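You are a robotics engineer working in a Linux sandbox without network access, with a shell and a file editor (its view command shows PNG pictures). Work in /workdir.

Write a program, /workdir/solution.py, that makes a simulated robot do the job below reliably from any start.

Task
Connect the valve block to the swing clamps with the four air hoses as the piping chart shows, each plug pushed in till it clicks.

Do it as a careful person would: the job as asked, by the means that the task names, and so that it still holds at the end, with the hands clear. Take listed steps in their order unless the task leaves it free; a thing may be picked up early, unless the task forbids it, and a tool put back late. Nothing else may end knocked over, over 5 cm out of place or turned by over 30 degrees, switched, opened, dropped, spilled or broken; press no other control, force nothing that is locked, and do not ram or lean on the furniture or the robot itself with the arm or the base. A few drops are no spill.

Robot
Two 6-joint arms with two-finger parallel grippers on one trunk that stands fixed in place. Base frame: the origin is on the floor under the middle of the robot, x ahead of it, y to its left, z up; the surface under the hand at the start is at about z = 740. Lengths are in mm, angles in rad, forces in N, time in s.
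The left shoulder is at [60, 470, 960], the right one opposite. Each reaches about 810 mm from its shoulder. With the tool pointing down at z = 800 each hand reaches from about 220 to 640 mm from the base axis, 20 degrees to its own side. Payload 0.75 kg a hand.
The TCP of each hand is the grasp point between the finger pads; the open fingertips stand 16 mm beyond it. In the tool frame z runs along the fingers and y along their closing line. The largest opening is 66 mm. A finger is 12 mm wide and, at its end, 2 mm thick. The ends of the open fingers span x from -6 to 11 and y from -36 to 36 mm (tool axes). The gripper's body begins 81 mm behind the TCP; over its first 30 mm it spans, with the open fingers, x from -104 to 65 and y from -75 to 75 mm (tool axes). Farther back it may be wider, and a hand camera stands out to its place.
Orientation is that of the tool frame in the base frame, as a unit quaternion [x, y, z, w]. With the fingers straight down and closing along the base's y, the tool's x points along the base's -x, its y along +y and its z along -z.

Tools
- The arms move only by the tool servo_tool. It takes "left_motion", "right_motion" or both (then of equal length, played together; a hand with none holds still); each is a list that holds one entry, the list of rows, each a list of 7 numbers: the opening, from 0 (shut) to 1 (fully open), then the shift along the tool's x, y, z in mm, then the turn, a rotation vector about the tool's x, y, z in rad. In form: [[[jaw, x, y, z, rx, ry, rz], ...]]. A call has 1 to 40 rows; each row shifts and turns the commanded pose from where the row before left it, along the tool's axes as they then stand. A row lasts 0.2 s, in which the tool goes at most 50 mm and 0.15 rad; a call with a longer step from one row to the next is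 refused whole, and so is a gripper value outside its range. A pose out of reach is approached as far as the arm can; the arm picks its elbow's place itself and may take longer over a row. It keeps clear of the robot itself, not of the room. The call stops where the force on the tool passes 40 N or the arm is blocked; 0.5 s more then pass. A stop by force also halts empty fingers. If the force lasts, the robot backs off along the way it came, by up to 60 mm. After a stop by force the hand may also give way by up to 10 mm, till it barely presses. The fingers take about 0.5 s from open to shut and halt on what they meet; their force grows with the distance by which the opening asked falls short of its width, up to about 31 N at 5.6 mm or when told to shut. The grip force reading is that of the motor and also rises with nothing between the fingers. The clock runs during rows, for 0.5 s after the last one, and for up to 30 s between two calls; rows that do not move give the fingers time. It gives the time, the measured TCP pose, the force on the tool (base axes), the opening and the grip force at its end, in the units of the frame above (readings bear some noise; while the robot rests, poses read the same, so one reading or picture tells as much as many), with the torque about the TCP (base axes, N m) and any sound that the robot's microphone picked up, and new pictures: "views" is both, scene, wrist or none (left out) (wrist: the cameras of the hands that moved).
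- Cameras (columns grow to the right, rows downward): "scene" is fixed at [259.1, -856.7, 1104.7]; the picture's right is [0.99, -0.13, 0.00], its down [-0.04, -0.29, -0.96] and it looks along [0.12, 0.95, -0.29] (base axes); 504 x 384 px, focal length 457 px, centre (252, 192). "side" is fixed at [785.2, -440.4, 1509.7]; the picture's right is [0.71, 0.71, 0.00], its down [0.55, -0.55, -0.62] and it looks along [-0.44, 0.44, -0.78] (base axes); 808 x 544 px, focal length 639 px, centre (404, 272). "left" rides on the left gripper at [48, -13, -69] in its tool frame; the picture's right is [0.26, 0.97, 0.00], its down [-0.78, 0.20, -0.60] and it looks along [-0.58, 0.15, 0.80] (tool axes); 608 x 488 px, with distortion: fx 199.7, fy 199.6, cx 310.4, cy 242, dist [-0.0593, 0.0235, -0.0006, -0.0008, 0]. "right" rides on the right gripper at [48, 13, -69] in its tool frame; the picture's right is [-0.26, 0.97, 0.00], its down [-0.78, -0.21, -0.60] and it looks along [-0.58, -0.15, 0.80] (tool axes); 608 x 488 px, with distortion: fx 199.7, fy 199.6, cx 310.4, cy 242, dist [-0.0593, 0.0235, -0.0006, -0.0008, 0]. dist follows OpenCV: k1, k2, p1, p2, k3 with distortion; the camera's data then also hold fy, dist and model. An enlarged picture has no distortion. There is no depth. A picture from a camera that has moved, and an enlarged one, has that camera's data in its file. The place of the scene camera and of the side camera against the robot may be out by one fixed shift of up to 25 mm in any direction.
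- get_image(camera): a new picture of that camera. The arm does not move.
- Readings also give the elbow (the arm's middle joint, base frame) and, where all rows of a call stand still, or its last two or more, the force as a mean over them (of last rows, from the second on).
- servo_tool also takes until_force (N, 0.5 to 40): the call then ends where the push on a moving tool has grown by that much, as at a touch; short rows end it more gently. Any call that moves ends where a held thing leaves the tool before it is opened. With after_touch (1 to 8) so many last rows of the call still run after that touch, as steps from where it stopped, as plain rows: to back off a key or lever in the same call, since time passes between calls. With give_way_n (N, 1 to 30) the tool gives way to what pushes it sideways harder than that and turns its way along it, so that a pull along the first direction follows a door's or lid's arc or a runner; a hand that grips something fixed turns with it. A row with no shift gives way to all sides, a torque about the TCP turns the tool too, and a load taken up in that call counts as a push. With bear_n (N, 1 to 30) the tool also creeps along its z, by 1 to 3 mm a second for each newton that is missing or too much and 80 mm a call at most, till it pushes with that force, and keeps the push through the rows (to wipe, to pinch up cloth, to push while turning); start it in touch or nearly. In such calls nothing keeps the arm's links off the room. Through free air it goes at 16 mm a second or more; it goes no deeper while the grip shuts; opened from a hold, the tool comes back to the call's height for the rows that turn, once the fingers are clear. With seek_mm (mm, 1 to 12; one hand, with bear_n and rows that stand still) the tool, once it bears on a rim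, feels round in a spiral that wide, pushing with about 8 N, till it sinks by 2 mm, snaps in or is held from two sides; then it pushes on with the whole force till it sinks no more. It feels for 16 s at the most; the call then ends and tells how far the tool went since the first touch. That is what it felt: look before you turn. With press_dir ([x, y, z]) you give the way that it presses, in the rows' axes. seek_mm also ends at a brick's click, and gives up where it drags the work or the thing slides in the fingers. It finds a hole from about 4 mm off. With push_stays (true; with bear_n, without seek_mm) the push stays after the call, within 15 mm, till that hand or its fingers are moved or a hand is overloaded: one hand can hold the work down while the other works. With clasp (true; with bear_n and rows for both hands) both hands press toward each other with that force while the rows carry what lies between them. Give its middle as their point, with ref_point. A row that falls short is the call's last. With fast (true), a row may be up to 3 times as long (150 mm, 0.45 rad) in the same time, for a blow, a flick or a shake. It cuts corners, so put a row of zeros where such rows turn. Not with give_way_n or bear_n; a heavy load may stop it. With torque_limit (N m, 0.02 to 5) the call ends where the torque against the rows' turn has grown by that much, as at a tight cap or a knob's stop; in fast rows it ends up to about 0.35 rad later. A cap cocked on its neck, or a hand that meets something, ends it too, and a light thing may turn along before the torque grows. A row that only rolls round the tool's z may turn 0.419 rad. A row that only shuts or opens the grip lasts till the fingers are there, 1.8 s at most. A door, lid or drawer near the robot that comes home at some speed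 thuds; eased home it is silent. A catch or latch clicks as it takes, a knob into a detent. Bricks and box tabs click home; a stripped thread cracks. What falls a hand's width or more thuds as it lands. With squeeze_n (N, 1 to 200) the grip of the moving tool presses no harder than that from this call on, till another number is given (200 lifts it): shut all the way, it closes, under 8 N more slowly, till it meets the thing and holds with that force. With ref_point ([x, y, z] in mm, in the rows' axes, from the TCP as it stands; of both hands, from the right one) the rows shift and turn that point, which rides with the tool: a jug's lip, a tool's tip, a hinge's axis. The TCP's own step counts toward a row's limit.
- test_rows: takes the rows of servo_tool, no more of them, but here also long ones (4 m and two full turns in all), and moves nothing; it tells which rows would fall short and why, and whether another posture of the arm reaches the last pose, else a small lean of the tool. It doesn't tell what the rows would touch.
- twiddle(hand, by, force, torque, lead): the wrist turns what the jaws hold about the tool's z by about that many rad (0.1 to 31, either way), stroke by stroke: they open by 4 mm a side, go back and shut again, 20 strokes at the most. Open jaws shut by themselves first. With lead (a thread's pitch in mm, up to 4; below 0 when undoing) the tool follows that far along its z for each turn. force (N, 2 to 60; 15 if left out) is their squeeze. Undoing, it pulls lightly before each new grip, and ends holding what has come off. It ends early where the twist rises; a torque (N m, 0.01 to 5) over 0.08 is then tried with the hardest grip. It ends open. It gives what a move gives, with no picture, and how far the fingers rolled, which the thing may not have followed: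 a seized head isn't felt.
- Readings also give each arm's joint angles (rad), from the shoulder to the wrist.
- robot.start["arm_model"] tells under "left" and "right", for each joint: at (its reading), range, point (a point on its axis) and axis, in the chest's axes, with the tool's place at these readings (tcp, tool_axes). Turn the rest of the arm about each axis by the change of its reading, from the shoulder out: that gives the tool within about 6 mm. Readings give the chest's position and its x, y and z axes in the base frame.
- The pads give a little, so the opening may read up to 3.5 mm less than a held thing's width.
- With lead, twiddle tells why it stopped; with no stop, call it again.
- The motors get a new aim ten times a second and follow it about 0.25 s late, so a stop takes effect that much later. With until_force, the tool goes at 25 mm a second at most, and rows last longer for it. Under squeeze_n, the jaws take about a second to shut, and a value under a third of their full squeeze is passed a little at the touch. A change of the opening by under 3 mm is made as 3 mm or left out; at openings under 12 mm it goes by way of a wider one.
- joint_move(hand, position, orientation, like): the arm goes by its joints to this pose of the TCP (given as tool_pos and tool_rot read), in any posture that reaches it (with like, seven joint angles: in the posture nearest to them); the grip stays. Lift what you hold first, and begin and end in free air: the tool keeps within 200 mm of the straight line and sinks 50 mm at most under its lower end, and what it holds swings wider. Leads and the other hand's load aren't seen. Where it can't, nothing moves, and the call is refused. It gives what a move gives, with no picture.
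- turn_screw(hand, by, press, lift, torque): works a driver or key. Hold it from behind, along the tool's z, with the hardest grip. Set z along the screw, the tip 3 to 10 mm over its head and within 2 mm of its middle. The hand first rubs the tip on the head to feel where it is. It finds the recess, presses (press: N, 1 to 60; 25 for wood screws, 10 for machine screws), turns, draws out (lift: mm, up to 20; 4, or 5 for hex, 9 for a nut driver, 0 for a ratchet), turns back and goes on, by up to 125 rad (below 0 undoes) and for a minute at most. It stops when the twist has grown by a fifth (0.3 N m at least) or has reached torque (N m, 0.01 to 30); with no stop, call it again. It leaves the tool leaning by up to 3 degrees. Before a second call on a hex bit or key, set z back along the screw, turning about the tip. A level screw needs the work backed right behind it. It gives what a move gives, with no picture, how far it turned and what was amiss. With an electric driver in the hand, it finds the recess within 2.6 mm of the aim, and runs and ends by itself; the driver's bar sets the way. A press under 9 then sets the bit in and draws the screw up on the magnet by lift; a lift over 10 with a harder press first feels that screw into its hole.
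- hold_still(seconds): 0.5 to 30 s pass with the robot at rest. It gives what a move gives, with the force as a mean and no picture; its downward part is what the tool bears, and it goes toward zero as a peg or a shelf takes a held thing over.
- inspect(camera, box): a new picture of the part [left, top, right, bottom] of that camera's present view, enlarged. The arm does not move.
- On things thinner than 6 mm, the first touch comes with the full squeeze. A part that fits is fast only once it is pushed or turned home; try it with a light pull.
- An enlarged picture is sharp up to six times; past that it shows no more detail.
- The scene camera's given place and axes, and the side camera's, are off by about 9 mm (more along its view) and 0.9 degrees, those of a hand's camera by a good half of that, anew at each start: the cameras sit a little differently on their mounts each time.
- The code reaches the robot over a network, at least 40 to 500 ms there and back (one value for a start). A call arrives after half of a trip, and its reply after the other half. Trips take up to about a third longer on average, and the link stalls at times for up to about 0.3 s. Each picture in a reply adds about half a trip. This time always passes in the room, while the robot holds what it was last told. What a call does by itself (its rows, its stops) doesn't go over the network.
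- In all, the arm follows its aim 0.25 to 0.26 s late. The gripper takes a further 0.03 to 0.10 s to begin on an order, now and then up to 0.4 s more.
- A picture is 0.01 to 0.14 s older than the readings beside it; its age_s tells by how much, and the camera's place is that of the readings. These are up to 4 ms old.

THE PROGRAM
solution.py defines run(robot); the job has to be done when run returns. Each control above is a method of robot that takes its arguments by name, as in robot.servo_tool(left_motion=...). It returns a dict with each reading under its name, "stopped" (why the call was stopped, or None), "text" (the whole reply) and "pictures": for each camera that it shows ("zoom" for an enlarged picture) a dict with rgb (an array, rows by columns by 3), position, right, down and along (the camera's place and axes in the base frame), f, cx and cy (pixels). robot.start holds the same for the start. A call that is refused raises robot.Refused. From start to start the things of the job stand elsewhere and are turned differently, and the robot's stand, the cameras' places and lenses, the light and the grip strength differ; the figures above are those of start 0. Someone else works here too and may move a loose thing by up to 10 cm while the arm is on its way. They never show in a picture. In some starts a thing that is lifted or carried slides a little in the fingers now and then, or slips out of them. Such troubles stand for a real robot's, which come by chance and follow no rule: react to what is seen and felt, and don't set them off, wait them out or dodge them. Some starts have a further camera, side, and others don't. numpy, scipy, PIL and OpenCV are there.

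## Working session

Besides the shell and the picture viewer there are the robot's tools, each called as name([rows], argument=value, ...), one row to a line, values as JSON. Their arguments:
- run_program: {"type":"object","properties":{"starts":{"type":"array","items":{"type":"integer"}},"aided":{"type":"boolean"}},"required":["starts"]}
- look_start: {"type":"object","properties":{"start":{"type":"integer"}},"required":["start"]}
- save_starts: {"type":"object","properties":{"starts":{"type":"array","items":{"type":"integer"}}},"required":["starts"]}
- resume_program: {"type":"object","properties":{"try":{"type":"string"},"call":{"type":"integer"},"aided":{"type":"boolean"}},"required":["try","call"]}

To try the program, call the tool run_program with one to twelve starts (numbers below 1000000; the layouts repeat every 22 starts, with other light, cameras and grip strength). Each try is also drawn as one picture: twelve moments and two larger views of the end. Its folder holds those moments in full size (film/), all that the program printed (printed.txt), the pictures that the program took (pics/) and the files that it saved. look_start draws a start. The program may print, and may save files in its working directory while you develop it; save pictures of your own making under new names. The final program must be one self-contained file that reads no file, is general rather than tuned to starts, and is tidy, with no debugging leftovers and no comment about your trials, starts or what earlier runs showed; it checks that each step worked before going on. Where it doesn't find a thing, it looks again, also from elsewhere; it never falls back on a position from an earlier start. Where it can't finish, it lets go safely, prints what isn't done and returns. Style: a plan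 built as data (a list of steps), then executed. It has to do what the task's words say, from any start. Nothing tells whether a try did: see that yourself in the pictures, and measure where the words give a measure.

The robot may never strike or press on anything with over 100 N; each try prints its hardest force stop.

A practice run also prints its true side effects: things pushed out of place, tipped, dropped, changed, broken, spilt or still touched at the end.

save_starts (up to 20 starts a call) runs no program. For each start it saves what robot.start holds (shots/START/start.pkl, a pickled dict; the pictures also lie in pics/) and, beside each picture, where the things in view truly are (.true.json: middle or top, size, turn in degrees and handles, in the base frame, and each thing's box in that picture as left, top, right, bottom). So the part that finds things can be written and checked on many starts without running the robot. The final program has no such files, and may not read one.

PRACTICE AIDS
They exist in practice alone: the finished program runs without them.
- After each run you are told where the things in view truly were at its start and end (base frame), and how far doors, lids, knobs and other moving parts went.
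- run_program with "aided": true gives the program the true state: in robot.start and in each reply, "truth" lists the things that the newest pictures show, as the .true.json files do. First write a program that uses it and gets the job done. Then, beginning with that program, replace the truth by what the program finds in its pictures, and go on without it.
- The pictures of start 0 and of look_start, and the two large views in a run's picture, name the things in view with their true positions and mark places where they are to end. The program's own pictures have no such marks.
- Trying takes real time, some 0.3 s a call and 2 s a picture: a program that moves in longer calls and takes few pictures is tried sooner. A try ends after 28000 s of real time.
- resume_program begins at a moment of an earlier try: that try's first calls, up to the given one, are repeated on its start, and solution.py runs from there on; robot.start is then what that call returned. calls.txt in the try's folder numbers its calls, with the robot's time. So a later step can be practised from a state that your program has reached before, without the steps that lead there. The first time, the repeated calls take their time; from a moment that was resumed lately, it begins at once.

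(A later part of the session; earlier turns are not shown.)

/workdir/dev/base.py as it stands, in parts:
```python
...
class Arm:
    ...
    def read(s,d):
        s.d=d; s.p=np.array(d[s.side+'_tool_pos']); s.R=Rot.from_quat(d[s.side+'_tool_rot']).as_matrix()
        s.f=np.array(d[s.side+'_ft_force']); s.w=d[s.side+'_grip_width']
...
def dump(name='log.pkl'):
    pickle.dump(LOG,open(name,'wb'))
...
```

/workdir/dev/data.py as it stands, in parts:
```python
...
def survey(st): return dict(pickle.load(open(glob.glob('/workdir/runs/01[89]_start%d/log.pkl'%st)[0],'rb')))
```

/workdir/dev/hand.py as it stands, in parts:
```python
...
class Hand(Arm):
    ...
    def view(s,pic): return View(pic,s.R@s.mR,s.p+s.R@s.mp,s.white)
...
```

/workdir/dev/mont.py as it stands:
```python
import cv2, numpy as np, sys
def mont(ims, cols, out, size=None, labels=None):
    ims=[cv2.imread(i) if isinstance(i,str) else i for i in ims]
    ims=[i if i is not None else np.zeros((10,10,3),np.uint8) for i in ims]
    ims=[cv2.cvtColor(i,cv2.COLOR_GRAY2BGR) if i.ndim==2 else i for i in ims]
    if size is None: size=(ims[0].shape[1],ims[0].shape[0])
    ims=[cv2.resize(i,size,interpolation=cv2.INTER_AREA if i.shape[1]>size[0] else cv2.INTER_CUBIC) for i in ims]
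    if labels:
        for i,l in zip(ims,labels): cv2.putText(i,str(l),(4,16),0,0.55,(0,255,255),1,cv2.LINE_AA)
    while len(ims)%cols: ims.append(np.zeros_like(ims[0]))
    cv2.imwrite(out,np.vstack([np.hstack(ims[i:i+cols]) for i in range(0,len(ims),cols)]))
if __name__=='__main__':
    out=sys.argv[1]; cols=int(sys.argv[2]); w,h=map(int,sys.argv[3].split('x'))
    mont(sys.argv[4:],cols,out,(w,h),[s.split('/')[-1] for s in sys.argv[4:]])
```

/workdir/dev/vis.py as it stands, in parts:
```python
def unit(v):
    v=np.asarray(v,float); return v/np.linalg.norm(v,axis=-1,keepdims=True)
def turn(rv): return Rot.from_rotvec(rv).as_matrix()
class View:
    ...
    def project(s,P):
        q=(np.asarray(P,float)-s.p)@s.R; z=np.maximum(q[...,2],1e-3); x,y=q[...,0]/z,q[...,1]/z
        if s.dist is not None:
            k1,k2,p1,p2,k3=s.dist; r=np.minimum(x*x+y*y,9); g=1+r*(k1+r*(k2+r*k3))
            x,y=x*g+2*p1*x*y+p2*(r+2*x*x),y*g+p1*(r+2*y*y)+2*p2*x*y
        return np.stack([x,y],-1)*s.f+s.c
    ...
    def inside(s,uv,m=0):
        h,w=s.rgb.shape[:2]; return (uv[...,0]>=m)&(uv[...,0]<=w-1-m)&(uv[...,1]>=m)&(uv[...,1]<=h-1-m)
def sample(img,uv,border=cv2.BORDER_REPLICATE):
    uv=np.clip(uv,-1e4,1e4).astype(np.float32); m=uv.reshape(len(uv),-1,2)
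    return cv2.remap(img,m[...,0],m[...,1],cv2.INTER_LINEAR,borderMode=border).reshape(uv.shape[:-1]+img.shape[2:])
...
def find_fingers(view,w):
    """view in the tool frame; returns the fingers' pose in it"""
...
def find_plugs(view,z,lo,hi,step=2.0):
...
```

View /workdir/v/a.png

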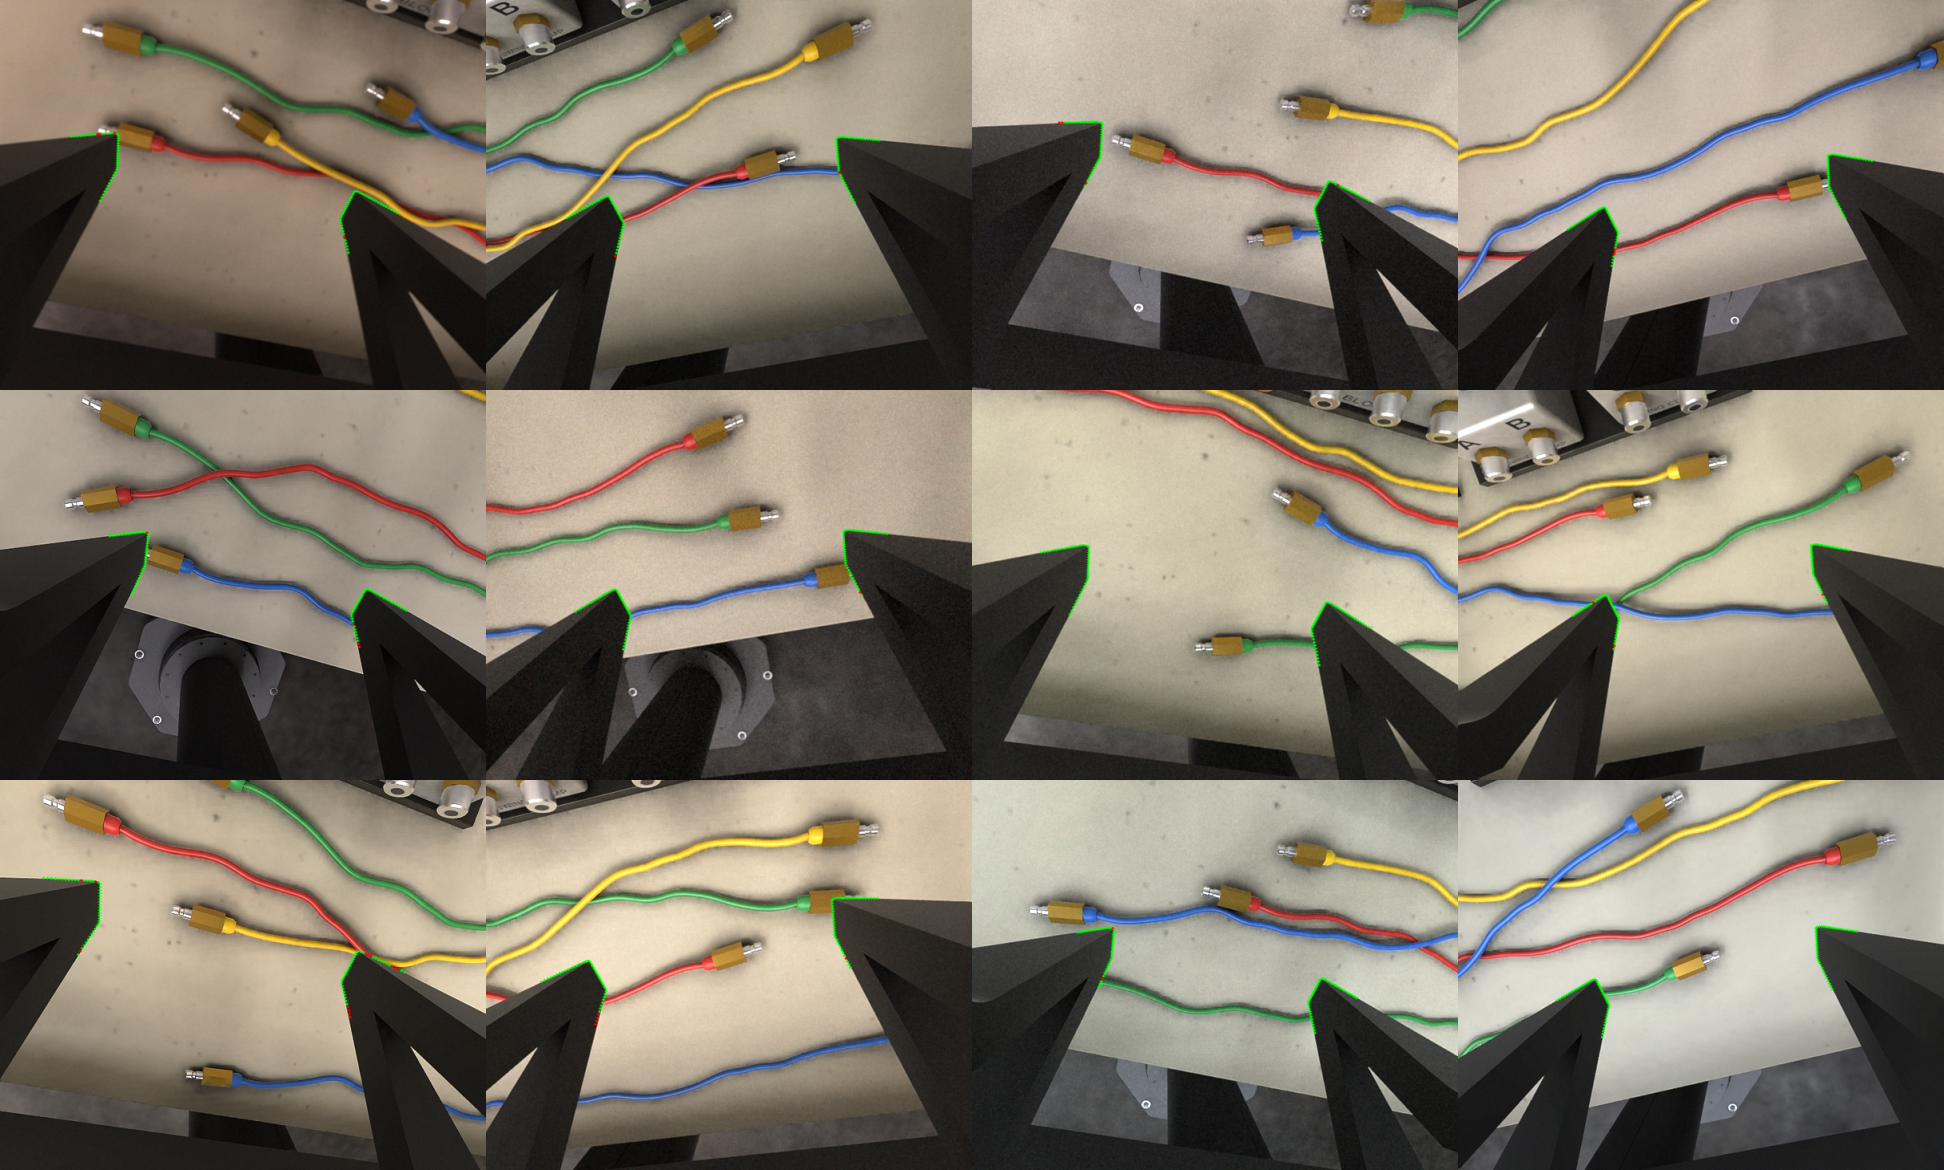

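```bash
cd /workdir; cat > dev/common.py <<'E'
import sys; sys.path.insert(0,'/workdir/dev')
for _f in ('base','vis','data','kin'): exec(open('/workdir/dev/%s.py'%_f).read())
from mont import mont
def pose(d,side): return Rot.from_quat(d[side+'_tool_rot']).as_matrix(), np.array(d[side+'_tool_pos'])
def truth(st):
    T={}
    for f in glob.glob('/workdir/shots/%d/pics/*.true.json'%st):
        for t in json.load(open(f))['things']:
            if 'plug' in t['name']: T[tuple(t['centre'])]=t['name'].split()[0]
    return T
E
cat > dev/t1.py <<'E'
exec(open('/workdir/dev/common.py').read())
out={}
for st in range(22):
    S=survey(st)
    for side in ('left','right'):
        d=S['cal']; R,p=pose(d,side)
        full=View(d['pictures'][side]); mR=R.T@full.R; mp=R.T@(full.p-p)
        z=S['fingers_'+side]['rgb']; white=np.median(z[:len(z)//3].reshape(-1,3),0)
        v=View(S['fingers_'+side],mR,mp,white); t=time.time()
        Rf,pf,info=find_fingers(v,d[side+'_grip_width'])
        if info['score']<.9 or st==14: print(st,side,white,'x',info['x'][:3],np.degrees(info['x'][3:]),'%.2f'%info['score'])
        out[st,side]=(Rf.T@mR,Rf.T@(mp-pf),white)
pickle.dump(out,open('dev/mounts.pkl','wb'))
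E
python3 dev/t1.py
cat >> dev/common.py <<'E'
MOUNT=pickle.load(open('/workdir/dev/mounts.pkl','rb'))
def view_of(st,side,d,pic=None):
    R,p=pose(d,side); mR,mp,white=MOUNT[st,side]
    return View(pic or d['pictures'][side],R@mR,p+R@mp,white)
E
cat > dev/t2.py <<'E'
exec(open('/workdir/dev/common.py').read())
def bores(view,lo,hi,z=785):
    xs=np.arange(lo[0],hi[0],1.0); ys=np.arange(lo[1],hi[1],1.0)
    X,Y=np.meshgrid(xs,ys,indexing='ij'); P=np.stack([X,Y,0*X+z],-1)
    lum=np.log(view.img.mean(2)+.05); uv=view.project(P); u=view.project(P+[0,1,0])-uv; w=view.project(P+[0,0,1])-uv
    at=lambda r,a: sample(lum,uv+r*np.cos(a)*u+r*np.sin(a)*w)
    A=np.arange(8)*np.pi/4
    dark=np.max([at(2.2,a) for a in A[::2]]+[at(0,0)],0); ring=np.min([at(6.6,a) for a in A],0)
    sc=(ring-dark)*view.inside(uv,5)
    return [(sc[i,j],P[i,j]) for i,j in np.argwhere((sc==cv2.dilate(sc,np.ones((25,25))))&(sc>.15))]
ims=[]
for st in range(22):
    S=survey(st)
    for side in ('left','right'):
        v=view_of(st,side,S['ports'],S['ports_'+side]); t=time.time()
        b=sorted(bores(v,(380,-450),(620,260)),key=lambda o:-o[1][1])
        print(st,side,' '.join('(%.0f,%.0f|%.2f)'%(p[0],p[1],s) for s,p in b),'%.1fs'%(time.time()-t))
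E
python3 dev/t2.py
```

```text
6 left [101.  93.  81.] x [  8.18  -0.19 -14.89] [-0.26  0.13  0.31] 0.78
14 left [115. 108. 100.] x [0.02 0.98 1.38] [-0.76  0.1   0.18] 0.99
14 right [136. 129. 117.] x [2.75 2.53 0.25] [0.28 0.13 0.47] 0.99
15 left [115. 105.  91.] x [ 9.23 -7.49 -6.33] [0.17 0.17 0.55] 0.84
0 left (477,105|1.02) (481,68|1.08) (406,60|0.16) (486,30|0.95) (490,-8|0.86) (504,-123|0.49) 0.1s
0 right (503,6|0.94) (417,-11|0.24) (498,-38|1.09) (487,-155|1.22) (483,-195|1.18) (476,-261|1.20) (472,-298|1.14) 0.1s
1 left (443,111|0.56) (442,70|0.59) (441,27|0.55) (440,-16|0.54) (454,-134|0.17) (437,-143|0.18) 0.1s
1 right (446,-81|0.88) (448,-122|0.87) (451,-195|1.01) (453,-237|1.12) (475,-260|0.19) 0.1s
2 left (487,34|1.27) (485,-4|1.19) (483,-42|1.19) (482,-80|1.05) 0.1s
2 right (483,8|0.73) (487,-29|0.83) (491,-68|1.00) (503,-184|1.13) (507,-226|1.23) (514,-300|1.19) (519,-345|1.13) 0.1s
3 left (511,24|1.21) (508,-17|1.20) (505,-58|1.13) (502,-98|1.00) (546,-127|0.19) 0.1s
3 right (473,26|0.69) (476,-15|0.91) (480,-54|1.10) (491,-171|1.18) (494,-212|1.30) (501,-285|1.01) (505,-327|1.14) 0.1s
4 left (491,87|1.20) (491,48|1.09) (490,9|1.11) (490,-30|0.97) 0.1s
4 right (482,49|0.56) (497,42|0.17) (484,16|0.46) (529,12|0.15) (485,-20|0.49) (487,-55|0.65) (493,-162|0.92) (494,-201|1.17) (498,-271|1.09) (524,-274|0.17) (500,-313|1.18) 0.1s
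5 left (405,206|0.25) (395,150|0.20) (554,120|0.18) (550,92|1.31) (545,53|1.31) (574,51|0.21) (539,16|1.28) (534,-20|1.26) (520,-116|1.03) (516,-147|0.53) 0.1s
5 right (571,28|0.34) (566,-15|0.83) (561,-56|0.88) (551,-171|1.19) (546,-211|1.26) (540,-280|1.19) (536,-318|1.22) 0.1s
6 left (492,109|0.19) (540,86|0.16) (486,84|1.27) (514,84|0.17) (489,44|1.22) (492,3|1.25) (494,-38|1.10) 0.1s
6 right (521,12|0.66) (519,-26|0.69) (516,-65|0.93) (508,-178|1.17) (506,-217|1.28) (501,-287|1.23) (498,-328|1.23) 0.1s
7 left (493,145|1.16) (492,105|0.88) (492,66|1.00) (492,27|0.94) (491,-81|0.76) (491,-118|0.54) 0.1s
7 right (461,11|0.69) (473,-92|0.94) (477,-130|1.30) (485,-197|1.17) (489,-236|1.18) (502,-256|0.23) 0.1s
8 left (443,128|0.78) (445,89|0.92) (447,47|0.76) (448,6|0.83) (454,-120|0.39) 0.1s
8 right (458,22|0.17) (443,-6|0.29) (445,-113|0.53) (445,-152|0.87) (400,-200|0.28) (446,-221|0.83) (447,-261|0.82) 0.1s
9 left (433,107|0.97) (437,70|1.00) (440,33|0.93) (444,-5|0.77) (454,-114|0.36) (458,-153|0.26) 0.1s
9 right (436,0|0.27) (434,-41|0.42) (429,-155|0.95) (427,-194|0.82) (425,-260|0.65) (423,-296|0.85) 0.1s
10 left (421,28|0.92) (421,-11|0.70) (420,-49|0.45) (420,-88|0.44) (582,-113|0.19) 0.1s
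10 right (463,10|0.36) (464,-26|0.45) (464,-65|0.49) (465,-103|0.66) (469,-218|1.00) (470,-261|1.15) (472,-339|1.08) (474,-388|0.91) 0.0s
11 left (481,107|0.22) (457,77|1.01) (454,34|1.03) (451,-6|0.88) (449,-47|0.57) 0.0s
11 right (460,16|0.39) (458,-26|0.51) (450,-148|0.94) (447,-189|0.90) (443,-259|1.02) (441,-300|0.84) 0.1s
12 left (470,181|0.92) (470,144|1.19) (470,107|1.32) (470,69|1.10) (469,-38|1.07) (469,-75|0.72) (468,-140|0.70) 0.0s
12 right (520,18|0.48) (480,-36|1.04) (486,-73|1.14) (497,-140|1.41) (505,-180|1.30) (522,-212|0.20) 0.0s
13 left (461,129|1.21) (459,85|1.14) (457,42|1.15) (455,-1|0.87) (449,-119|0.30) 0.1s
13 right (456,-9|0.47) (448,-121|0.80) (445,-160|0.96) (406,-223|0.15) (440,-227|0.87) (437,-266|1.14) 0.1s
14 left (539,-11|1.12) (539,-50|1.10) (537,-88|1.05) (536,-126|0.91) 0.1s
14 right (515,-16|0.83) (515,-54|0.95) (515,-92|0.90) (514,-130|1.05) (513,-238|1.06) (512,-274|1.04) (511,-337|0.94) (511,-373|0.90) 0.1s
15 left (383,192|0.22) (458,138|1.22) (457,96|1.22) (456,53|1.28) (454,14|1.19) (450,-101|0.87) (449,-140|0.44) 0.1s
15 right (457,-99|0.83) (452,-142|1.05) (445,-213|1.25) (441,-254|1.12) 0.1s
16 left (497,-7|1.05) (493,-44|1.05) (411,-57|0.17) (490,-80|0.93) (487,-115|0.74) 0.1s
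16 right (488,-27|0.56) (492,-62|0.73) (497,-97|0.72) (502,-135|1.00) (517,-252|1.00) (523,-297|1.03) (534,-380|0.96) 0.1s
17 left (498,106|1.24) (499,67|1.16) (499,28|1.17) (499,-10|1.07) (500,-116|0.71) (501,-152|0.38) 0.1s
17 right (515,6|0.92) (508,-40|0.96) (492,-161|1.12) (487,-200|1.25) (478,-267|1.22) (473,-304|1.18) 0.1s
18 left (493,11|1.14) (493,-26|1.10) (493,-62|1.09) (494,-99|0.71) 0.0s
18 right (478,-34|0.70) (477,-71|0.76) (476,-109|0.91) (476,-146|1.00) (474,-254|1.10) (497,-256|0.16) (473,-292|1.23) (471,-357|1.08) 0.1s
19 left (501,84|1.24) (500,44|1.21) (499,3|1.10) (497,-36|1.12) (509,-138|0.16) (494,-147|0.55) 0.1s
19 right (471,17|0.76) (473,-22|0.81) (479,-134|1.09) (396,-150|0.16) (482,-173|1.17) (485,-242|1.13) (488,-283|1.15) 0.1s
20 left (435,124|0.96) (437,85|0.94) (439,45|0.88) (442,3|0.84) (449,-123|0.51) 0.1s
20 right (430,-81|0.31) (434,-119|0.40) (439,-189|0.76) (442,-229|0.66) (466,-252|0.23) 0.1s
21 left (493,34|1.22) (491,-6|1.08) (489,-44|1.14) (488,-83|1.01) 0.1s
21 right (514,5|0.93) (513,-38|0.86) (513,-80|1.13) (513,-200|1.26) (513,-243|1.25) (514,-319|1.18) (514,-362|1.21) 0.1s
```

```bash
cd /workdir; python3 - <<'E'
exec(open('/workdir/dev/common.py').read())
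for st in (0,7):
    s=pickle.load(open('shots/%d/start.pkl'%st,'rb'))
    print(s.keys(), s['chest position'], s['chest axes'])
    for side in ('left','right'):
        m=s['arm_model'][side]
        for k,v in m.items(): print(side,k,v)
E
cat runs/015_start0/printed.txt | tail -40; cat runs/015_start0/calls.txt | tail -5
```

```text
dict_keys(['stopped', 'text', 't', 'left_tool_pos', 'left_tool_rot', 'left_ft_force', 'left_moment', 'left_grip_width', 'left_grip_force', 'left_joint angles', 'left_elbow', 'right_tool_pos', 'right_tool_rot', 'right_ft_force', 'right_moment', 'right_grip_width', 'right_grip_force', 'right_joint angles', 'right_elbow', 'chest position', 'chest axes', 'pictures', 'arm_model']) [0.1, -0.1, 960.0] [[1.0, 0.0, 0.0], [0.0, 1.0, 0.0], [0.0, 0.0, 1.0]]
left at [0.94614, 0.49847, 0.0, 0.93375, 0.00035, 1.73416, 0.93969]
left range [[-3.05433, 3.05433], [-1.81514, 1.22173], [0.0, 0.0], [0.03491, 3.10669], [-3.05433, 3.05433], [-1.8326, 2.19911], [-3.05433, 3.05433]]
left point [[60.0, 470.0, -48.0], [60.0, 470.0, 0.0], [60.0, 470.0, 0.0], [174.5, 311.2, 235.0], [290.3, 150.6, 262.6], [348.2, 70.2, 276.5], [346.7, 72.3, 171.8]]
left axis [[0.0, 0.0, -1.0], [0.8111, 0.5848, 0.0], [0.0, 0.0, 0.0], [0.8111, 0.5848, 0.0], [-0.5792, 0.8034, -0.1382], [0.8112, 0.5848, -0.0004], [0.0148, -0.0199, 0.9997]]
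left slides [False, False, False, False, False, False, False]
left tcp [345.4, 74.2, 76.8]
left tool_axes [[-0.9999, 0.0055, 0.0141], [0.0058, 0.9998, 0.0198], [-0.014, 0.0199, -0.9997]]
right at [0.85975, 0.0007, 0.0, 1.43484, 0.0, 1.72421, 0.85765]
right range [[-3.05433, 3.05433], [-1.81514, 1.22173], [0.0, 0.0], [0.03491, 3.10669], [-3.05433, 3.05433], [-1.8326, 2.19911], [-3.05433, 3.05433]]
right point [[60.0, -470.0, -48.1], [60.0, -470.0, 0.0], [60.0, -470.0, 0.0], [99.0, -424.7, 300.0], [228.3, -274.6, 326.9], [293.0, -199.5, 340.4], [291.7, -200.9, 235.7]]
right axis [[0.0, 0.0, 1.0], [-0.7577, 0.6526, 0.0], [0.0, 0.0, 0.0], [-0.7577, 0.6526, 0.0], [0.6466, 0.7508, 0.1349], [-0.7577, 0.6526, 0.0], [-0.0118, -0.0136, -0.9998]]
right slides [False, False, False, False, False, False, False]
right tcp [290.7, -202.2, 140.7]
right tool_axes [[-0.9999, -0.0013, 0.011], [-0.0015, 0.9999, -0.0136], [-0.011, -0.0136, -0.9998]]
dict_keys(['stopped', 'text', 't', 'left_tool_pos', 'left_tool_rot', 'left_ft_force', 'left_moment', 'left_grip_width', 'left_grip_force', 'left_joint angles', 'left_elbow', 'right_tool_pos', 'right_tool_rot', 'right_ft_force', 'right_moment', 'right_grip_width', 'right_grip_force', 'right_joint angles', 'right_elbow', 'chest position', 'chest axes', 'pictures', 'arm_model']) [-0.1, 0.0, 960.0] [[1.0, 0.0, 0.0], [0.0, 1.0, 0.0], [0.0, 0.0, 1.0]]
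left at [0.93654, 0.4393, 0.0, 1.11212, 0.0007, 1.6146, 0.93044]
left range [[-3.05433, 3.05433], [-1.81514, 1.22173], [0.0, 0.0], [0.03491, 3.10669], [-3.05433, 3.05433], [-1.8326, 2.19911], [-3.05433, 3.05433]]
left point [[60.0, 470.0, -48.0], [60.0, 470.0, 0.0], [60.0, 470.0, 0.0], [167.5, 323.8, 246.2], [286.0, 162.7, 250.1], [345.3, 82.2, 252.0], [343.7, 84.2, 147.3]]
left axis [[0.0, 0.0, -1.0], [0.8055, 0.5926, 0.0], [0.0, 0.0, 0.0], [0.8055, 0.5926, 0.0], [-0.5925, 0.8054, -0.0195], [0.8055, 0.5926, -0.0007], [0.0149, -0.0191, 0.9997]]
left slides [False, False, False, False, False, False, False]
left tcp [342.4, 86.0, 52.3]
left tool_axes [[-0.9999, 0.0052, 0.0142], [0.0054, 0.9998, 0.019], [-0.0141, 0.0191, -0.9997]]
right at [0.89623, 0.24347, 0.0, 1.26117, 0.0014, 1.65946, 0.89221]
right range [[-3.05433, 3.05433], [-1.81514, 1.22173], [0.0, 0.0], [0.03491, 3.10669], [-3.05433, 3.05433], [-1.8326, 2.19911], [-3.05433, 3.05433]]
right point [[60.0, -470.0, -48.1], [60.0, -470.0, 0.0], [60.0, -470.0, 0.0], [141.3, -368.4, 276.8], [265.9, -212.5, 290.0], [328.2, -134.6, 296.6], [326.6, -136.4, 191.9]]
right axis [[0.0, 0.0, 1.0], [-0.781, 0.6246, 0.0], [0.0, 0.0, 0.0], [-0.781, 0.6246, 0.0], [0.6232, 0.7793, 0.0661], [-0.781, 0.6245, 0.0014], [-0.0152, -0.0168, -0.9997]]
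right slides [False, False, False, False, False, False, False]
right tcp [325.3, -138.0, 96.9]
right tool_axes [[-0.9999, -0.0032, 0.0145], [-0.0034, 0.9999, -0.0167], [-0.0145, -0.0167, -0.9998]]
want [-5.   0.  -2.5] None got [-4.35 -0.44 -2.48] f [ 6.6 -7.1 -3.8] w 14.3  
want [-3.   0.  -2.5] None got [-3.12 -0.43 -3.07] f [-5.   4.8  2.4] w 14.3  
want [-1.   0.  -2.5] None got [-1.2   0.45 -2.36] f [-3.4  4.8  2.6] w 14.3  
want [ 2.   0.  -2.5] 2 got [ 0.52  0.39 -4.06] f [-9.1  6.5  3.6] w 14.3  
want [ 4.   0.  -2.5] 4 got [ 0.5  -0.58 -5.11] f [-12.2   7.1   3.2] w 14.3  
want [-4.   -0.58 -5.11] None got [-2.35  0.93 -6.18] f [ 5.9 -7.7 -4.1] w 14.3  
-- 0 0
want [-5  0  0] None got [-3.64  2.04 -0.42] f [ 6.2 -6.6 -5. ] w 14.3  
want [-3  0  0] None got [-4.14  0.62 -0.79] f [-5.2  7.1  2.4] w 14.3  
want [-1  0  0] None got [-0.07  0.77  0.3 ] f [-4.7  6.   1.4] w 14.3  
want [2 0 0] 2 got [ 2.38 -0.23  0.55] f [-6.8  5.5  1.6] w 14.3  
want [4 0 0] 4 got [ 4.56 -0.84  0.47] f [-8.7  2.8  2.9] w 14.3  
want [ 5.56 -0.84  0.47] 6 got [ 5.92 -0.92  0.54] f [-10.9   5.    2.3] w 14.3  
want [ 6.92 -0.92  0.54] 9 got [ 8.48 -1.31  0.46] f [-10.7   1.2   3.2] w 14.3  
want [ 9.48 -1.31  0.46] 12 got [10.12 -1.3   0.53] f [-21.8   8.3   3.7] w 14.3  
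want [11.12 -1.3   0.53] 15 got [11.07 -1.5   0.21] f [-20.5   3.    6.2] w 14.3  
want [12.07 -1.5   0.21] 18 got [15.22 -1.73  0.39] f [-16.7  -3.7   3.8] w 14.3  [('heard', 'snap')]
want [16.22 -1.73  0.39] 22 got [16.86 -1.96  0.83] f [-1.7  3.8  1.4] w 14.3 stopped in row 27 (left hand): the arm was blocked; the commanded pose is now the measured one [('stops so far', 1)]
t: 220.3
left_tool_pos: [471.7, 93.2, 790.3]
left_tool_rot: [0.967, 0.045, 0.252, 0.004]
left_ft_force: [-1.7, 3.8, 1.4]
left_moment: [-0.07, -0.15, 0.01]
left_grip_width: 14.3
left_grip_force: 31.1
left_joint angles: [0.88, 0.752, 0.0, 1.436, -0.621, 0.724, -1.744]
left_elbow: [218.8, 279.0, 1138.0]
right_tool_pos: [298.8, -399.2, 999.8]
right_tool_rot: [0.0, 1.0, 0.006, -0.003]
right_ft_force: [0.9, 1.1, 0.3]
right_moment: [0.01, -0.02, 0.01]
right_grip_width: 66.0
right_grip_force: 0.1
right_joint angles: [0.278, -0.34, 0.0, 2.124, 0.012, 1.36, 0.274]
right_elbow: [18.1, -482.0, 1263.1]
left joints allow a turn about the tool's z of: [1.222, -4.712]
chest position: [0.1, -0.1, 960.0]
chest axes: [[1.0, 0.0, 0.0], [0.0, 1.0, 0.0], [0.0, 0.0, 1.0]]
stops so far: 1
stopped in row 27 (left hand): the arm was blocked; the commanded pose is now the measured one
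102 208.2 s inspect
103 211.4 s servo_tool
104 214.0 s servo_tool
105 220.3 s servo_tool
106 220.4 s inspect
```

```bash
cd /workdir; cat > dev/t3.py <<'E'
exec(open('/workdir/dev/common.py').read())
exec(open('dev/t2.py').read().split('ims=[]')[0].split('\n',1)[1])
from scipy.optimize import least_squares
OFF=np.array([0,-40,-80,-120,-232,-272,-342,-382.])
ims=[]
def box(im,v,lo,hi,c):
    import itertools
    C=np.array(list(itertools.product(*zip(lo,hi))),float)
    for i in range(8):
        for j in range(i):
            if (C[i]!=C[j]).sum()==1:
                uv=v.project(np.linspace(C[i],C[j],8)); cv2.polylines(im,[np.round(uv).astype(np.int32)],False,c,1,cv2.LINE_AA)
for st,side in ((3,'right'),(5,'right'),(5,'left'),(12,'left')):
    S=survey(st); v=view_of(st,side,S['ports'],S['ports_'+side])
    b=np.array([p for s,p in sorted(bores(v,(380,-450),(620,260)),key=lambda o:-o[1][1]) if s>.45]); off=OFF[-len(b):] if side=='right' else OFF[:len(b)]
    uv=v.project(b); R0,p0=v.R.copy(),v.p.copy(); c=b.mean(0)-[0,off.mean(),0]; P=c+np.c_[0*off,off,0*off]
    def res(x):
        v.R=turn(x[3:])@R0; v.p=p0+x[:3]; return np.r_[(v.project(P)-uv).ravel(),x[:3]/20,x[3:]/.05]
    r=least_squares(res,np.zeros(6)); res(r.x); print(r.x[:3],np.degrees(r.x[3:]),r.fun[:-6])
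    im=cv2.convertScaleAbs(v.rgb[...,::-1],alpha=1.5); o=np.array([c[0],c[1],0])
    box(im,v,o+[22,-145,748],o+[82,25,812],(0,255,0))
    box(im,v,o+[28,-135,812],o+[78,15,840],(0,255,255))
    box(im,v,o+[22,-290,748],o+[82,-214,812],(0,255,0))
    box(im,v,o+[22,-400,748],o+[82,-324,812],(0,255,0))
    box(im,v,o+[42,-285,835],o+[62,-235,848],(0,255,255))
    box(im,v,o+[10,-420,740],o+[95,-195,748],(255,0,255))
    ims.append(im)
mont(ims,2,'v/a.png')
E
python3 dev/t3.py
```

```text
[ 1.77 12.03 -5.87] [ 0.48  0.21 -4.72] [-0.17  0.42 -0.63 -0.27  1.39 -0.58 -0.68  0.77 -0.2  -0.45  0.05 -0.06  0.21  0.14]
[ 2.08 -7.37  0.54] [-1.45 -0.15  3.6 ] [-0.47  0.61  0.5  -0.77  0.29  0.63 -0.08 -0.61 -0.46  0.39  0.25 -0.23]
[-17.08  11.91   4.59] [-3.91  0.62  2.77] [ 0.04 -0.14 -0.45  0.37  0.21 -0.15  0.36  0.13 -0.56 -0.6   0.39  0.41]
[-9.03  1.6   9.83] [0.15 0.01 0.47] [-0.59 -0.62  0.19 -0.03  0.97  0.54  0.3   0.63 -1.41 -0.45 -0.43  0.13  0.98 -0.18]
```

View /workdir/v/a.png

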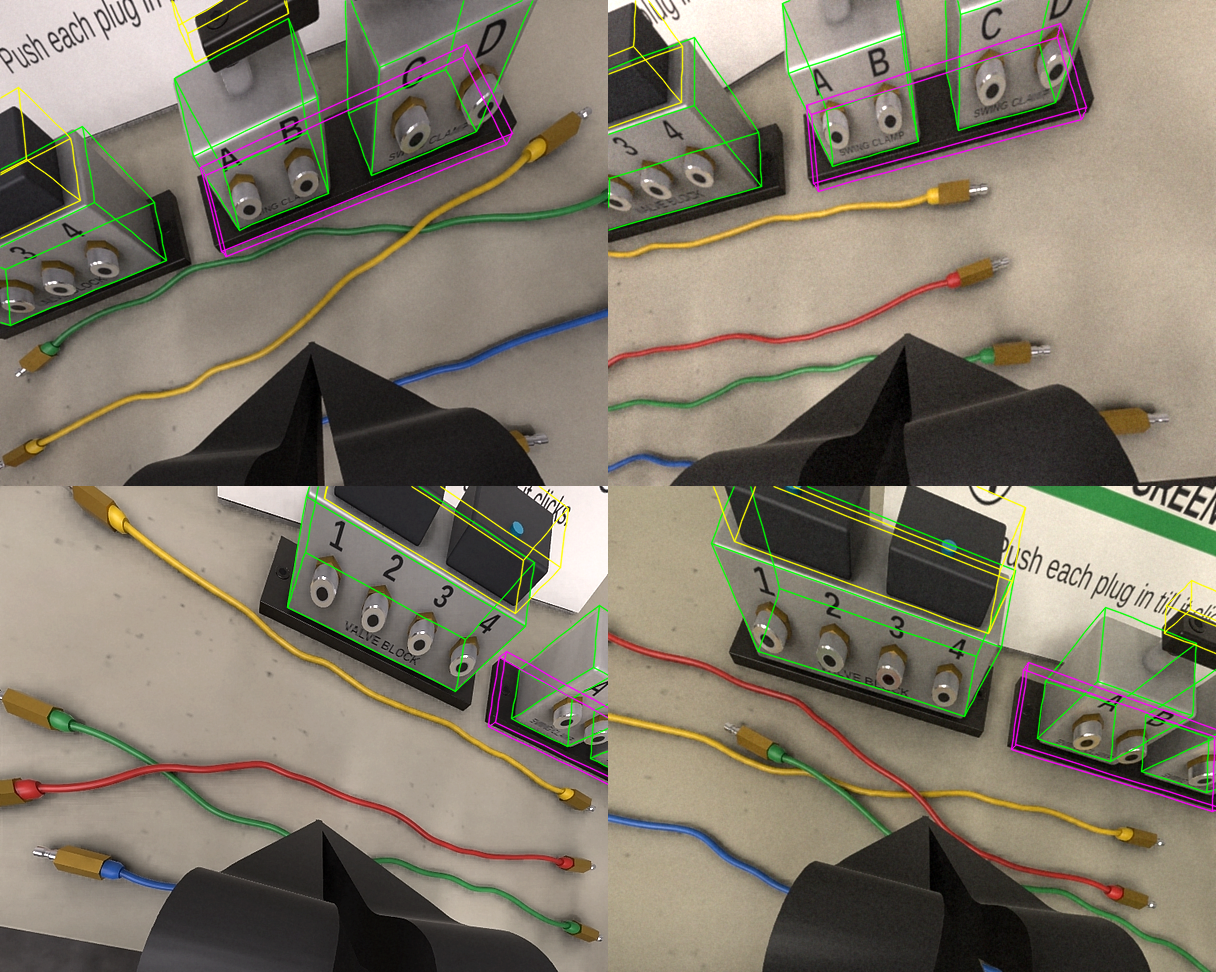

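```bash
cd /workdir; cat > dev/kin2.py <<'E'
def rx(a): return turn(np.multiply.outer(a,[1.,0,0]))
def ry(a): return turn(np.multiply.outer(a,[0,1.,0]))
def rz(a): return turn(np.multiply.outer(a,[0,0,1.]))
L1,L2,L3=305.9,300.,200.
def ik(S,p,R):
    w=p-L3*R[:,2]-S; d=np.linalg.norm(w); az=np.arctan2(w[1],w[0])
    bend=np.arccos(np.clip((d*d-L1*L1-L2*L2)/(2*L1*L2),-1,1)); dip=-np.arcsin(w[2]/d)-np.arctan2(L2*np.sin(bend),L1+L2*np.cos(bend))
    M=(rz(az)@ry(dip+bend+np.pi/2)).T@R
    return np.array([az,dip,bend,np.arctan2(M[1,2],M[0,2]),np.arccos(M[2,2]),np.arctan2(M[2,1],-M[2,0])])
def fk(S,q):
    U=rz(q[0])@ry(q[1]+np.pi/2); F=U@ry(q[2]); R=F@rz(q[3])@ry(q[4])@rz(q[5])
    return S+L1*U[:,2]+L2*F[:,2]+L3*R[:,2],R
SH={'left':np.array([60,470,960.]),'right':np.array([60,-470,960.])}
E
cat > dev/t4.py <<'E'
exec(open('/workdir/dev/common.py').read()); exec(open('/workdir/dev/kin2.py').read())
exec(open('dev/t2.py').read().split('ims=[]')[0].split('\n',1)[1])
OBS={}
for st in range(22):
    S=survey(st); T=truth(st)
    for side in ('left','right'):
        obs=[]
        for name,z in (('start',None),('cal',None),('cal','fingers_'),('ports',None),('chart',None),('table',None)):
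            v=view_of(st,side,S[name],S[z+side] if z else None); R,p=pose(S[name],side)
            F=find_plugs(v,747,(180,-600),(620,420)); n=0; bad=[]
            for f in F:
                c=[(np.linalg.norm(f['p']-k),k) for k,col in T.items() if col==f['colour']]
                if c and min(c)[0]<65:
                    h=np.radians(f['psi']); c0=f['p']+3*np.array([np.cos(h),np.sin(h),0])
                    obs.append((name,ik(SH[side],p,R),R.T@unit(c0-v.p),np.array(min(c)[1]),f['score'])); n+=1
                else: bad.append((f['colour'],f['p'][:2],round(f['score'],2)))
            if bad: print(st,side,name,z,n,bad)
        OBS[st,side]=obs
pickle.dump(OBS,open('dev/obs.pkl','wb'))
E
time python3 dev/t4.py | cut -c1-250 | tail -60
```

```text
14 left ports None 7 [('yellow', array([ 468., -218.]), np.float64(0.96)), ('red', array([ 460., -204.]), np.float64(0.92))]
14 right start None 15 [('red', array([ 488., -218.]), np.float64(0.78)), ('red', array([ 482., -192.]), np.float64(0.75)), ('red', array([ 490., -204.]), np.float64(0.64))]
14 right cal None 17 [('red', array([ 468., -220.]), np.float64(0.98)), ('red', array([ 464., -204.]), np.float64(0.97)), ('yellow', array([ 452., -178.]), np.float64(0.91)), ('yellow', array([430.,  12.]), np.float64(0.88)), ('yellow', array([436., 
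14 right ports None 13 [('red', array([ 450., -230.]), np.float64(0.98)), ('red', array([ 446., -214.]), np.float64(0.96)), ('red', array([ 440., -200.]), np.float64(0.94)), ('yellow', array([ 452., -244.]), np.float64(0.92)), ('yellow', array([420.,
14 right chart None 2 [('green', array([ 474., -400.]), np.float64(0.94))]
14 right table None 11 [('red', array([ 472., -206.]), np.float64(0.86)), ('red', array([220., 412.]), np.float64(0.72)), ('red', array([248.,  88.]), np.float64(0.66))]
15 left cal None 8 [('yellow', array([ 404., -260.]), np.float64(1.0)), ('yellow', array([356.,  48.]), np.float64(0.9))]
15 left ports None 7 [('red', array([528.,  94.]), np.float64(0.64)), ('red', array([530., 150.]), np.float64(0.63)), ('red', array([526.,  40.]), np.float64(0.61))]
15 left table None 7 [('blue', array([ 268., -302.]), np.float64(1.24)), ('yellow', array([ 406., -252.]), np.float64(1.03)), ('yellow', array([354.,  22.]), np.float64(0.97))]
15 right start None 11 [('red', array([362., -14.]), np.float64(0.96)), ('red', array([366.,  28.]), np.float64(0.87)), ('red', array([360., -28.]), np.float64(0.83))]
15 right cal None 8 [('yellow', array([360.,  -8.]), np.float64(0.97)), ('red', array([366.,  40.]), np.float64(0.93)), ('red', array([192., 254.]), np.float64(0.63)), ('red', array([196., 240.]), np.float64(0.61))]
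15 right ports None 8 [('yellow', array([368., -32.]), np.float64(0.87))]
15 right table None 8 [('yellow', array([364., -16.]), np.float64(0.97)), ('red', array([372.,  30.]), np.float64(0.84)), ('red', array([366., -30.]), np.float64(0.8))]
16 left start None 9 [('yellow', array([ 446., -298.]), np.float64(1.2)), ('yellow', array([ 432., -322.]), np.float64(1.03)), ('yellow', array([504.,   4.]), np.float64(0.97)), ('yellow', array([ 424., -336.]), np.float64(0.91))]
16 left cal None 6 [('yellow', array([ 390., -328.]), np.float64(1.6)), ('red', array([ 442., -308.]), np.float64(1.34)), ('yellow', array([ 440., -232.]), np.float64(1.18)), ('yellow', array([ 398., -304.]), np.float64(1.11)), ('yellow', array([ 432
16 left ports None 8 [('yellow', array([ 402., -330.]), np.float64(1.6)), ('yellow', array([ 448., -244.]), np.float64(1.24)), ('yellow', array([ 410., -308.]), np.float64(1.15)), ('yellow', array([ 432., -274.]), np.float64(1.14)), ('yellow', array(
16 left chart None 2 [('green', array([ 386., -410.]), np.float64(1.05)), ('yellow', array([ 426., -322.]), np.float64(1.05)), ('yellow', array([ 436., -308.]), np.float64(0.94)), ('yellow', array([ 460., -256.]), np.float64(0.9)), ('red', array([ 45
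16 left table None 5 [('yellow', array([ 384., -336.]), np.float64(1.59)), ('yellow', array([ 392., -308.]), np.float64(1.13)), ('yellow', array([ 434., -228.]), np.float64(1.11)), ('blue', array([ 244., -370.]), np.float64(1.01)), ('yellow', array([
16 right start None 7 [('red', array([ 450., -296.]), np.float64(1.05)), ('yellow', array([ 448., -282.]), np.float64(0.82)), ('yellow', array([ 456., -248.]), np.float64(0.75)), ('yellow', array([ 454., -208.]), np.float64(0.7)), ('yellow', array([ 
16 right cal None 11 [('yellow', array([476.,   6.]), np.float64(1.12)), ('yellow', array([ 464., -302.]), np.float64(1.04)), ('yellow', array([ 466., -318.]), np.float64(0.89)), ('yellow', array([ 466., -288.]), np.float64(0.87)), ('yellow', array([
16 right cal fingers_ 0 [('red', array([224.,  20.]), np.float64(0.79))]
16 right ports None 12 [('yellow', array([ 484., -306.]), np.float64(1.2)), ('yellow', array([ 476., -338.]), np.float64(1.15)), ('yellow', array([ 470., -352.]), np.float64(1.06)), ('yellow', array([ 480., -322.]), np.float64(1.04)), ('red', array([
16 right chart None 8 [('yellow', array([ 474., -326.]), np.float64(1.07)), ('yellow', array([ 464., -354.]), np.float64(0.95))]
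16 right table None 11 [('yellow', array([470.,   4.]), np.float64(1.07)), ('red', array([ 450., -302.]), np.float64(1.03)), ('yellow', array([ 452., -288.]), np.float64(0.86)), ('yellow', array([ 450., -318.]), np.float64(0.84)), ('yellow', array([4
17 left start None 8 [('yellow', array([ 418., -198.]), np.float64(1.18)), ('red', array([ 420., -182.]), np.float64(0.93)), ('yellow', array([ 418., -168.]), np.float64(0.83)), ('yellow', array([ 416., -214.]), np.float64(0.71))]
17 left cal None 9 [('yellow', array([ 426., -214.]), np.float64(1.14)), ('yellow', array([ 428., -194.]), np.float64(1.06)), ('yellow', array([ 432., -152.]), np.float64(0.93)), ('yellow', array([ 432., -168.]), np.float64(0.85))]
17 left ports None 7 [('yellow', array([ 444., -166.]), np.float64(1.11)), ('yellow', array([ 440., -224.]), np.float64(1.08)), ('yellow', array([ 442., -208.]), np.float64(1.07)), ('yellow', array([ 446., -152.]), np.float64(1.0)), ('yellow', array(
17 left chart None 4 [('yellow', array([ 452., -228.]), np.float64(1.16)), ('red', array([ 450., -244.]), np.float64(1.08)), ('red', array([456., 226.]), np.float64(0.62))]
17 left table None 9 [('yellow', array([ 416., -214.]), np.float64(1.11)), ('yellow', array([ 422., -162.]), np.float64(0.95)), ('yellow', array([ 418., -200.]), np.float64(0.85)), ('yellow', array([ 418., -180.]), np.float64(0.85))]
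17 right start None 12 [('red', array([ 410., -262.]), np.float64(0.88)), ('yellow', array([ 426., -180.]), np.float64(0.83)), ('red', array([ 422., -196.]), np.float64(0.79)), ('red', array([ 424., -166.]), np.float64(0.74))]
17 right cal None 7 [('red', array([ 424., -272.]), np.float64(0.97)), ('yellow', array([ 428., -212.]), np.float64(0.84))]
17 right cal fingers_ 3 [('red', array([ 424., -272.]), np.float64(0.94))]
17 right ports None 10 [('red', array([ 420., -274.]), np.float64(0.94)), ('red', array([238., 176.]), np.float64(0.87)), ('yellow', array([ 422., -222.]), np.float64(0.81))]
17 right table None 9 [('red', array([ 430., -264.]), np.float64(0.92)), ('yellow', array([468.,  86.]), np.float64(0.88)), ('red', array([ 436., -210.]), np.float64(0.82)), ('red', array([244., 410.]), np.float64(0.68)), ('red', array([246., 150.]),
18 left start None 10 [('yellow', array([ 402., -118.]), np.float64(0.93)), ('yellow', array([ 412., -144.]), np.float64(0.81))]
18 left ports None 7 [('yellow', array([ 446., -270.]), np.float64(1.09))]
18 left table None 7 [('red', array([ 396., -112.]), np.float64(0.98))]
18 right start None 6 [('red', array([ 422., -120.]), np.float64(0.97)), ('red', array([414., -88.]), np.float64(0.94))]
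18 right cal None 10 [('red', array([184., 154.]), np.float64(0.64))]
18 right cal fingers_ 4 [('blue', array([330., -32.]), np.float64(0.67))]
18 right ports None 10 [('yellow', array([ 400., -134.]), np.float64(0.91)), ('red', array([226., 190.]), np.float64(0.74)), ('red', array([200., 184.]), np.float64(0.61))]
18 right table None 10 [('red', array([ 412., -128.]), np.float64(0.93)), ('yellow', array([ 406., -104.]), np.float64(0.82)), ('red', array([ 258., -344.]), np.float64(0.75)), ('red', array([190., 408.]), np.float64(0.7))]
19 left start None 8 [('red', array([188., 370.]), np.float64(0.86))]
19 left cal None 8 [('yellow', array([ 422., -338.]), np.float64(1.07))]
19 left chart None 5 [('yellow', array([ 450., -236.]), np.float64(1.22)), ('yellow', array([ 436., -322.]), np.float64(0.92))]
19 right ports None 10 [('red', array([186., 188.]), np.float64(0.67))]
19 right table None 11 [('red', array([238., 408.]), np.float64(0.72))]
20 left chart None 2 [('green', array([ 390., -384.]), np.float64(1.58))]
20 right start None 10 [('yellow', array([374., 132.]), np.float64(0.65)), ('yellow', array([362., 178.]), np.float64(0.65)), ('yellow', array([368., 102.]), np.float64(0.62)), ('yellow', array([366., 162.]), np.float64(0.61))]
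20 right cal None 9 [('yellow', array([344.,  68.]), np.float64(0.65)), ('yellow', array([374., -34.]), np.float64(0.64)), ('yellow', array([354.,  14.]), np.float64(0.63))]
20 right cal fingers_ 5 [('yellow', array([380., -42.]), np.float64(0.72))]
20 right ports None 6 [('yellow', array([368., -38.]), np.float64(0.7)), ('yellow', array([360., -22.]), np.float64(0.7)), ('yellow', array([354.,  -8.]), np.float64(0.69)), ('yellow', array([338.,  50.]), np.float64(0.67)), ('yellow', array([376., -
20 right table None 5 [('yellow', array([342., 190.]), np.float64(1.31)), ('red', array([304., 198.]), np.float64(1.14)), ('blue', array([224., 190.]), np.float64(1.09)), ('yellow', array([ 312., -218.]), np.float64(0.99)), ('yellow', array([348., 16
21 left start None 5 [('red', array([ 426., -232.]), np.float64(0.9)), ('red', array([ 418., -212.]), np.float64(0.84)), ('red', array([186., 374.]), np.float64(0.77)), ('red', array([184., 388.]), np.float64(0.62))]
21 left ports None 6 [('red', array([ 416., -192.]), np.float64(0.97))]
21 left table None 7 [('red', array([ 408., -188.]), np.float64(0.89))]
21 right start None 11 [('red', array([ 432., -248.]), np.float64(0.86))]
21 right cal None 11 [('red', array([256., 340.]), np.float64(0.75))]
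21 right ports None 11 [('red', array([ 438., -210.]), np.float64(0.85)), ('red', array([216., 168.]), np.float64(0.7)), ('red', array([250., 174.]), np.float64(0.63))]
21 right table None 10 [('red', array([ 428., -246.]), np.float64(0.86)), ('red', array([238.,  52.]), np.float64(0.62)), ('red', array([190., 272.]), np.float64(0.62))]
real	0m45.312s
user	0m42.493s
sys	0m3.467s
```

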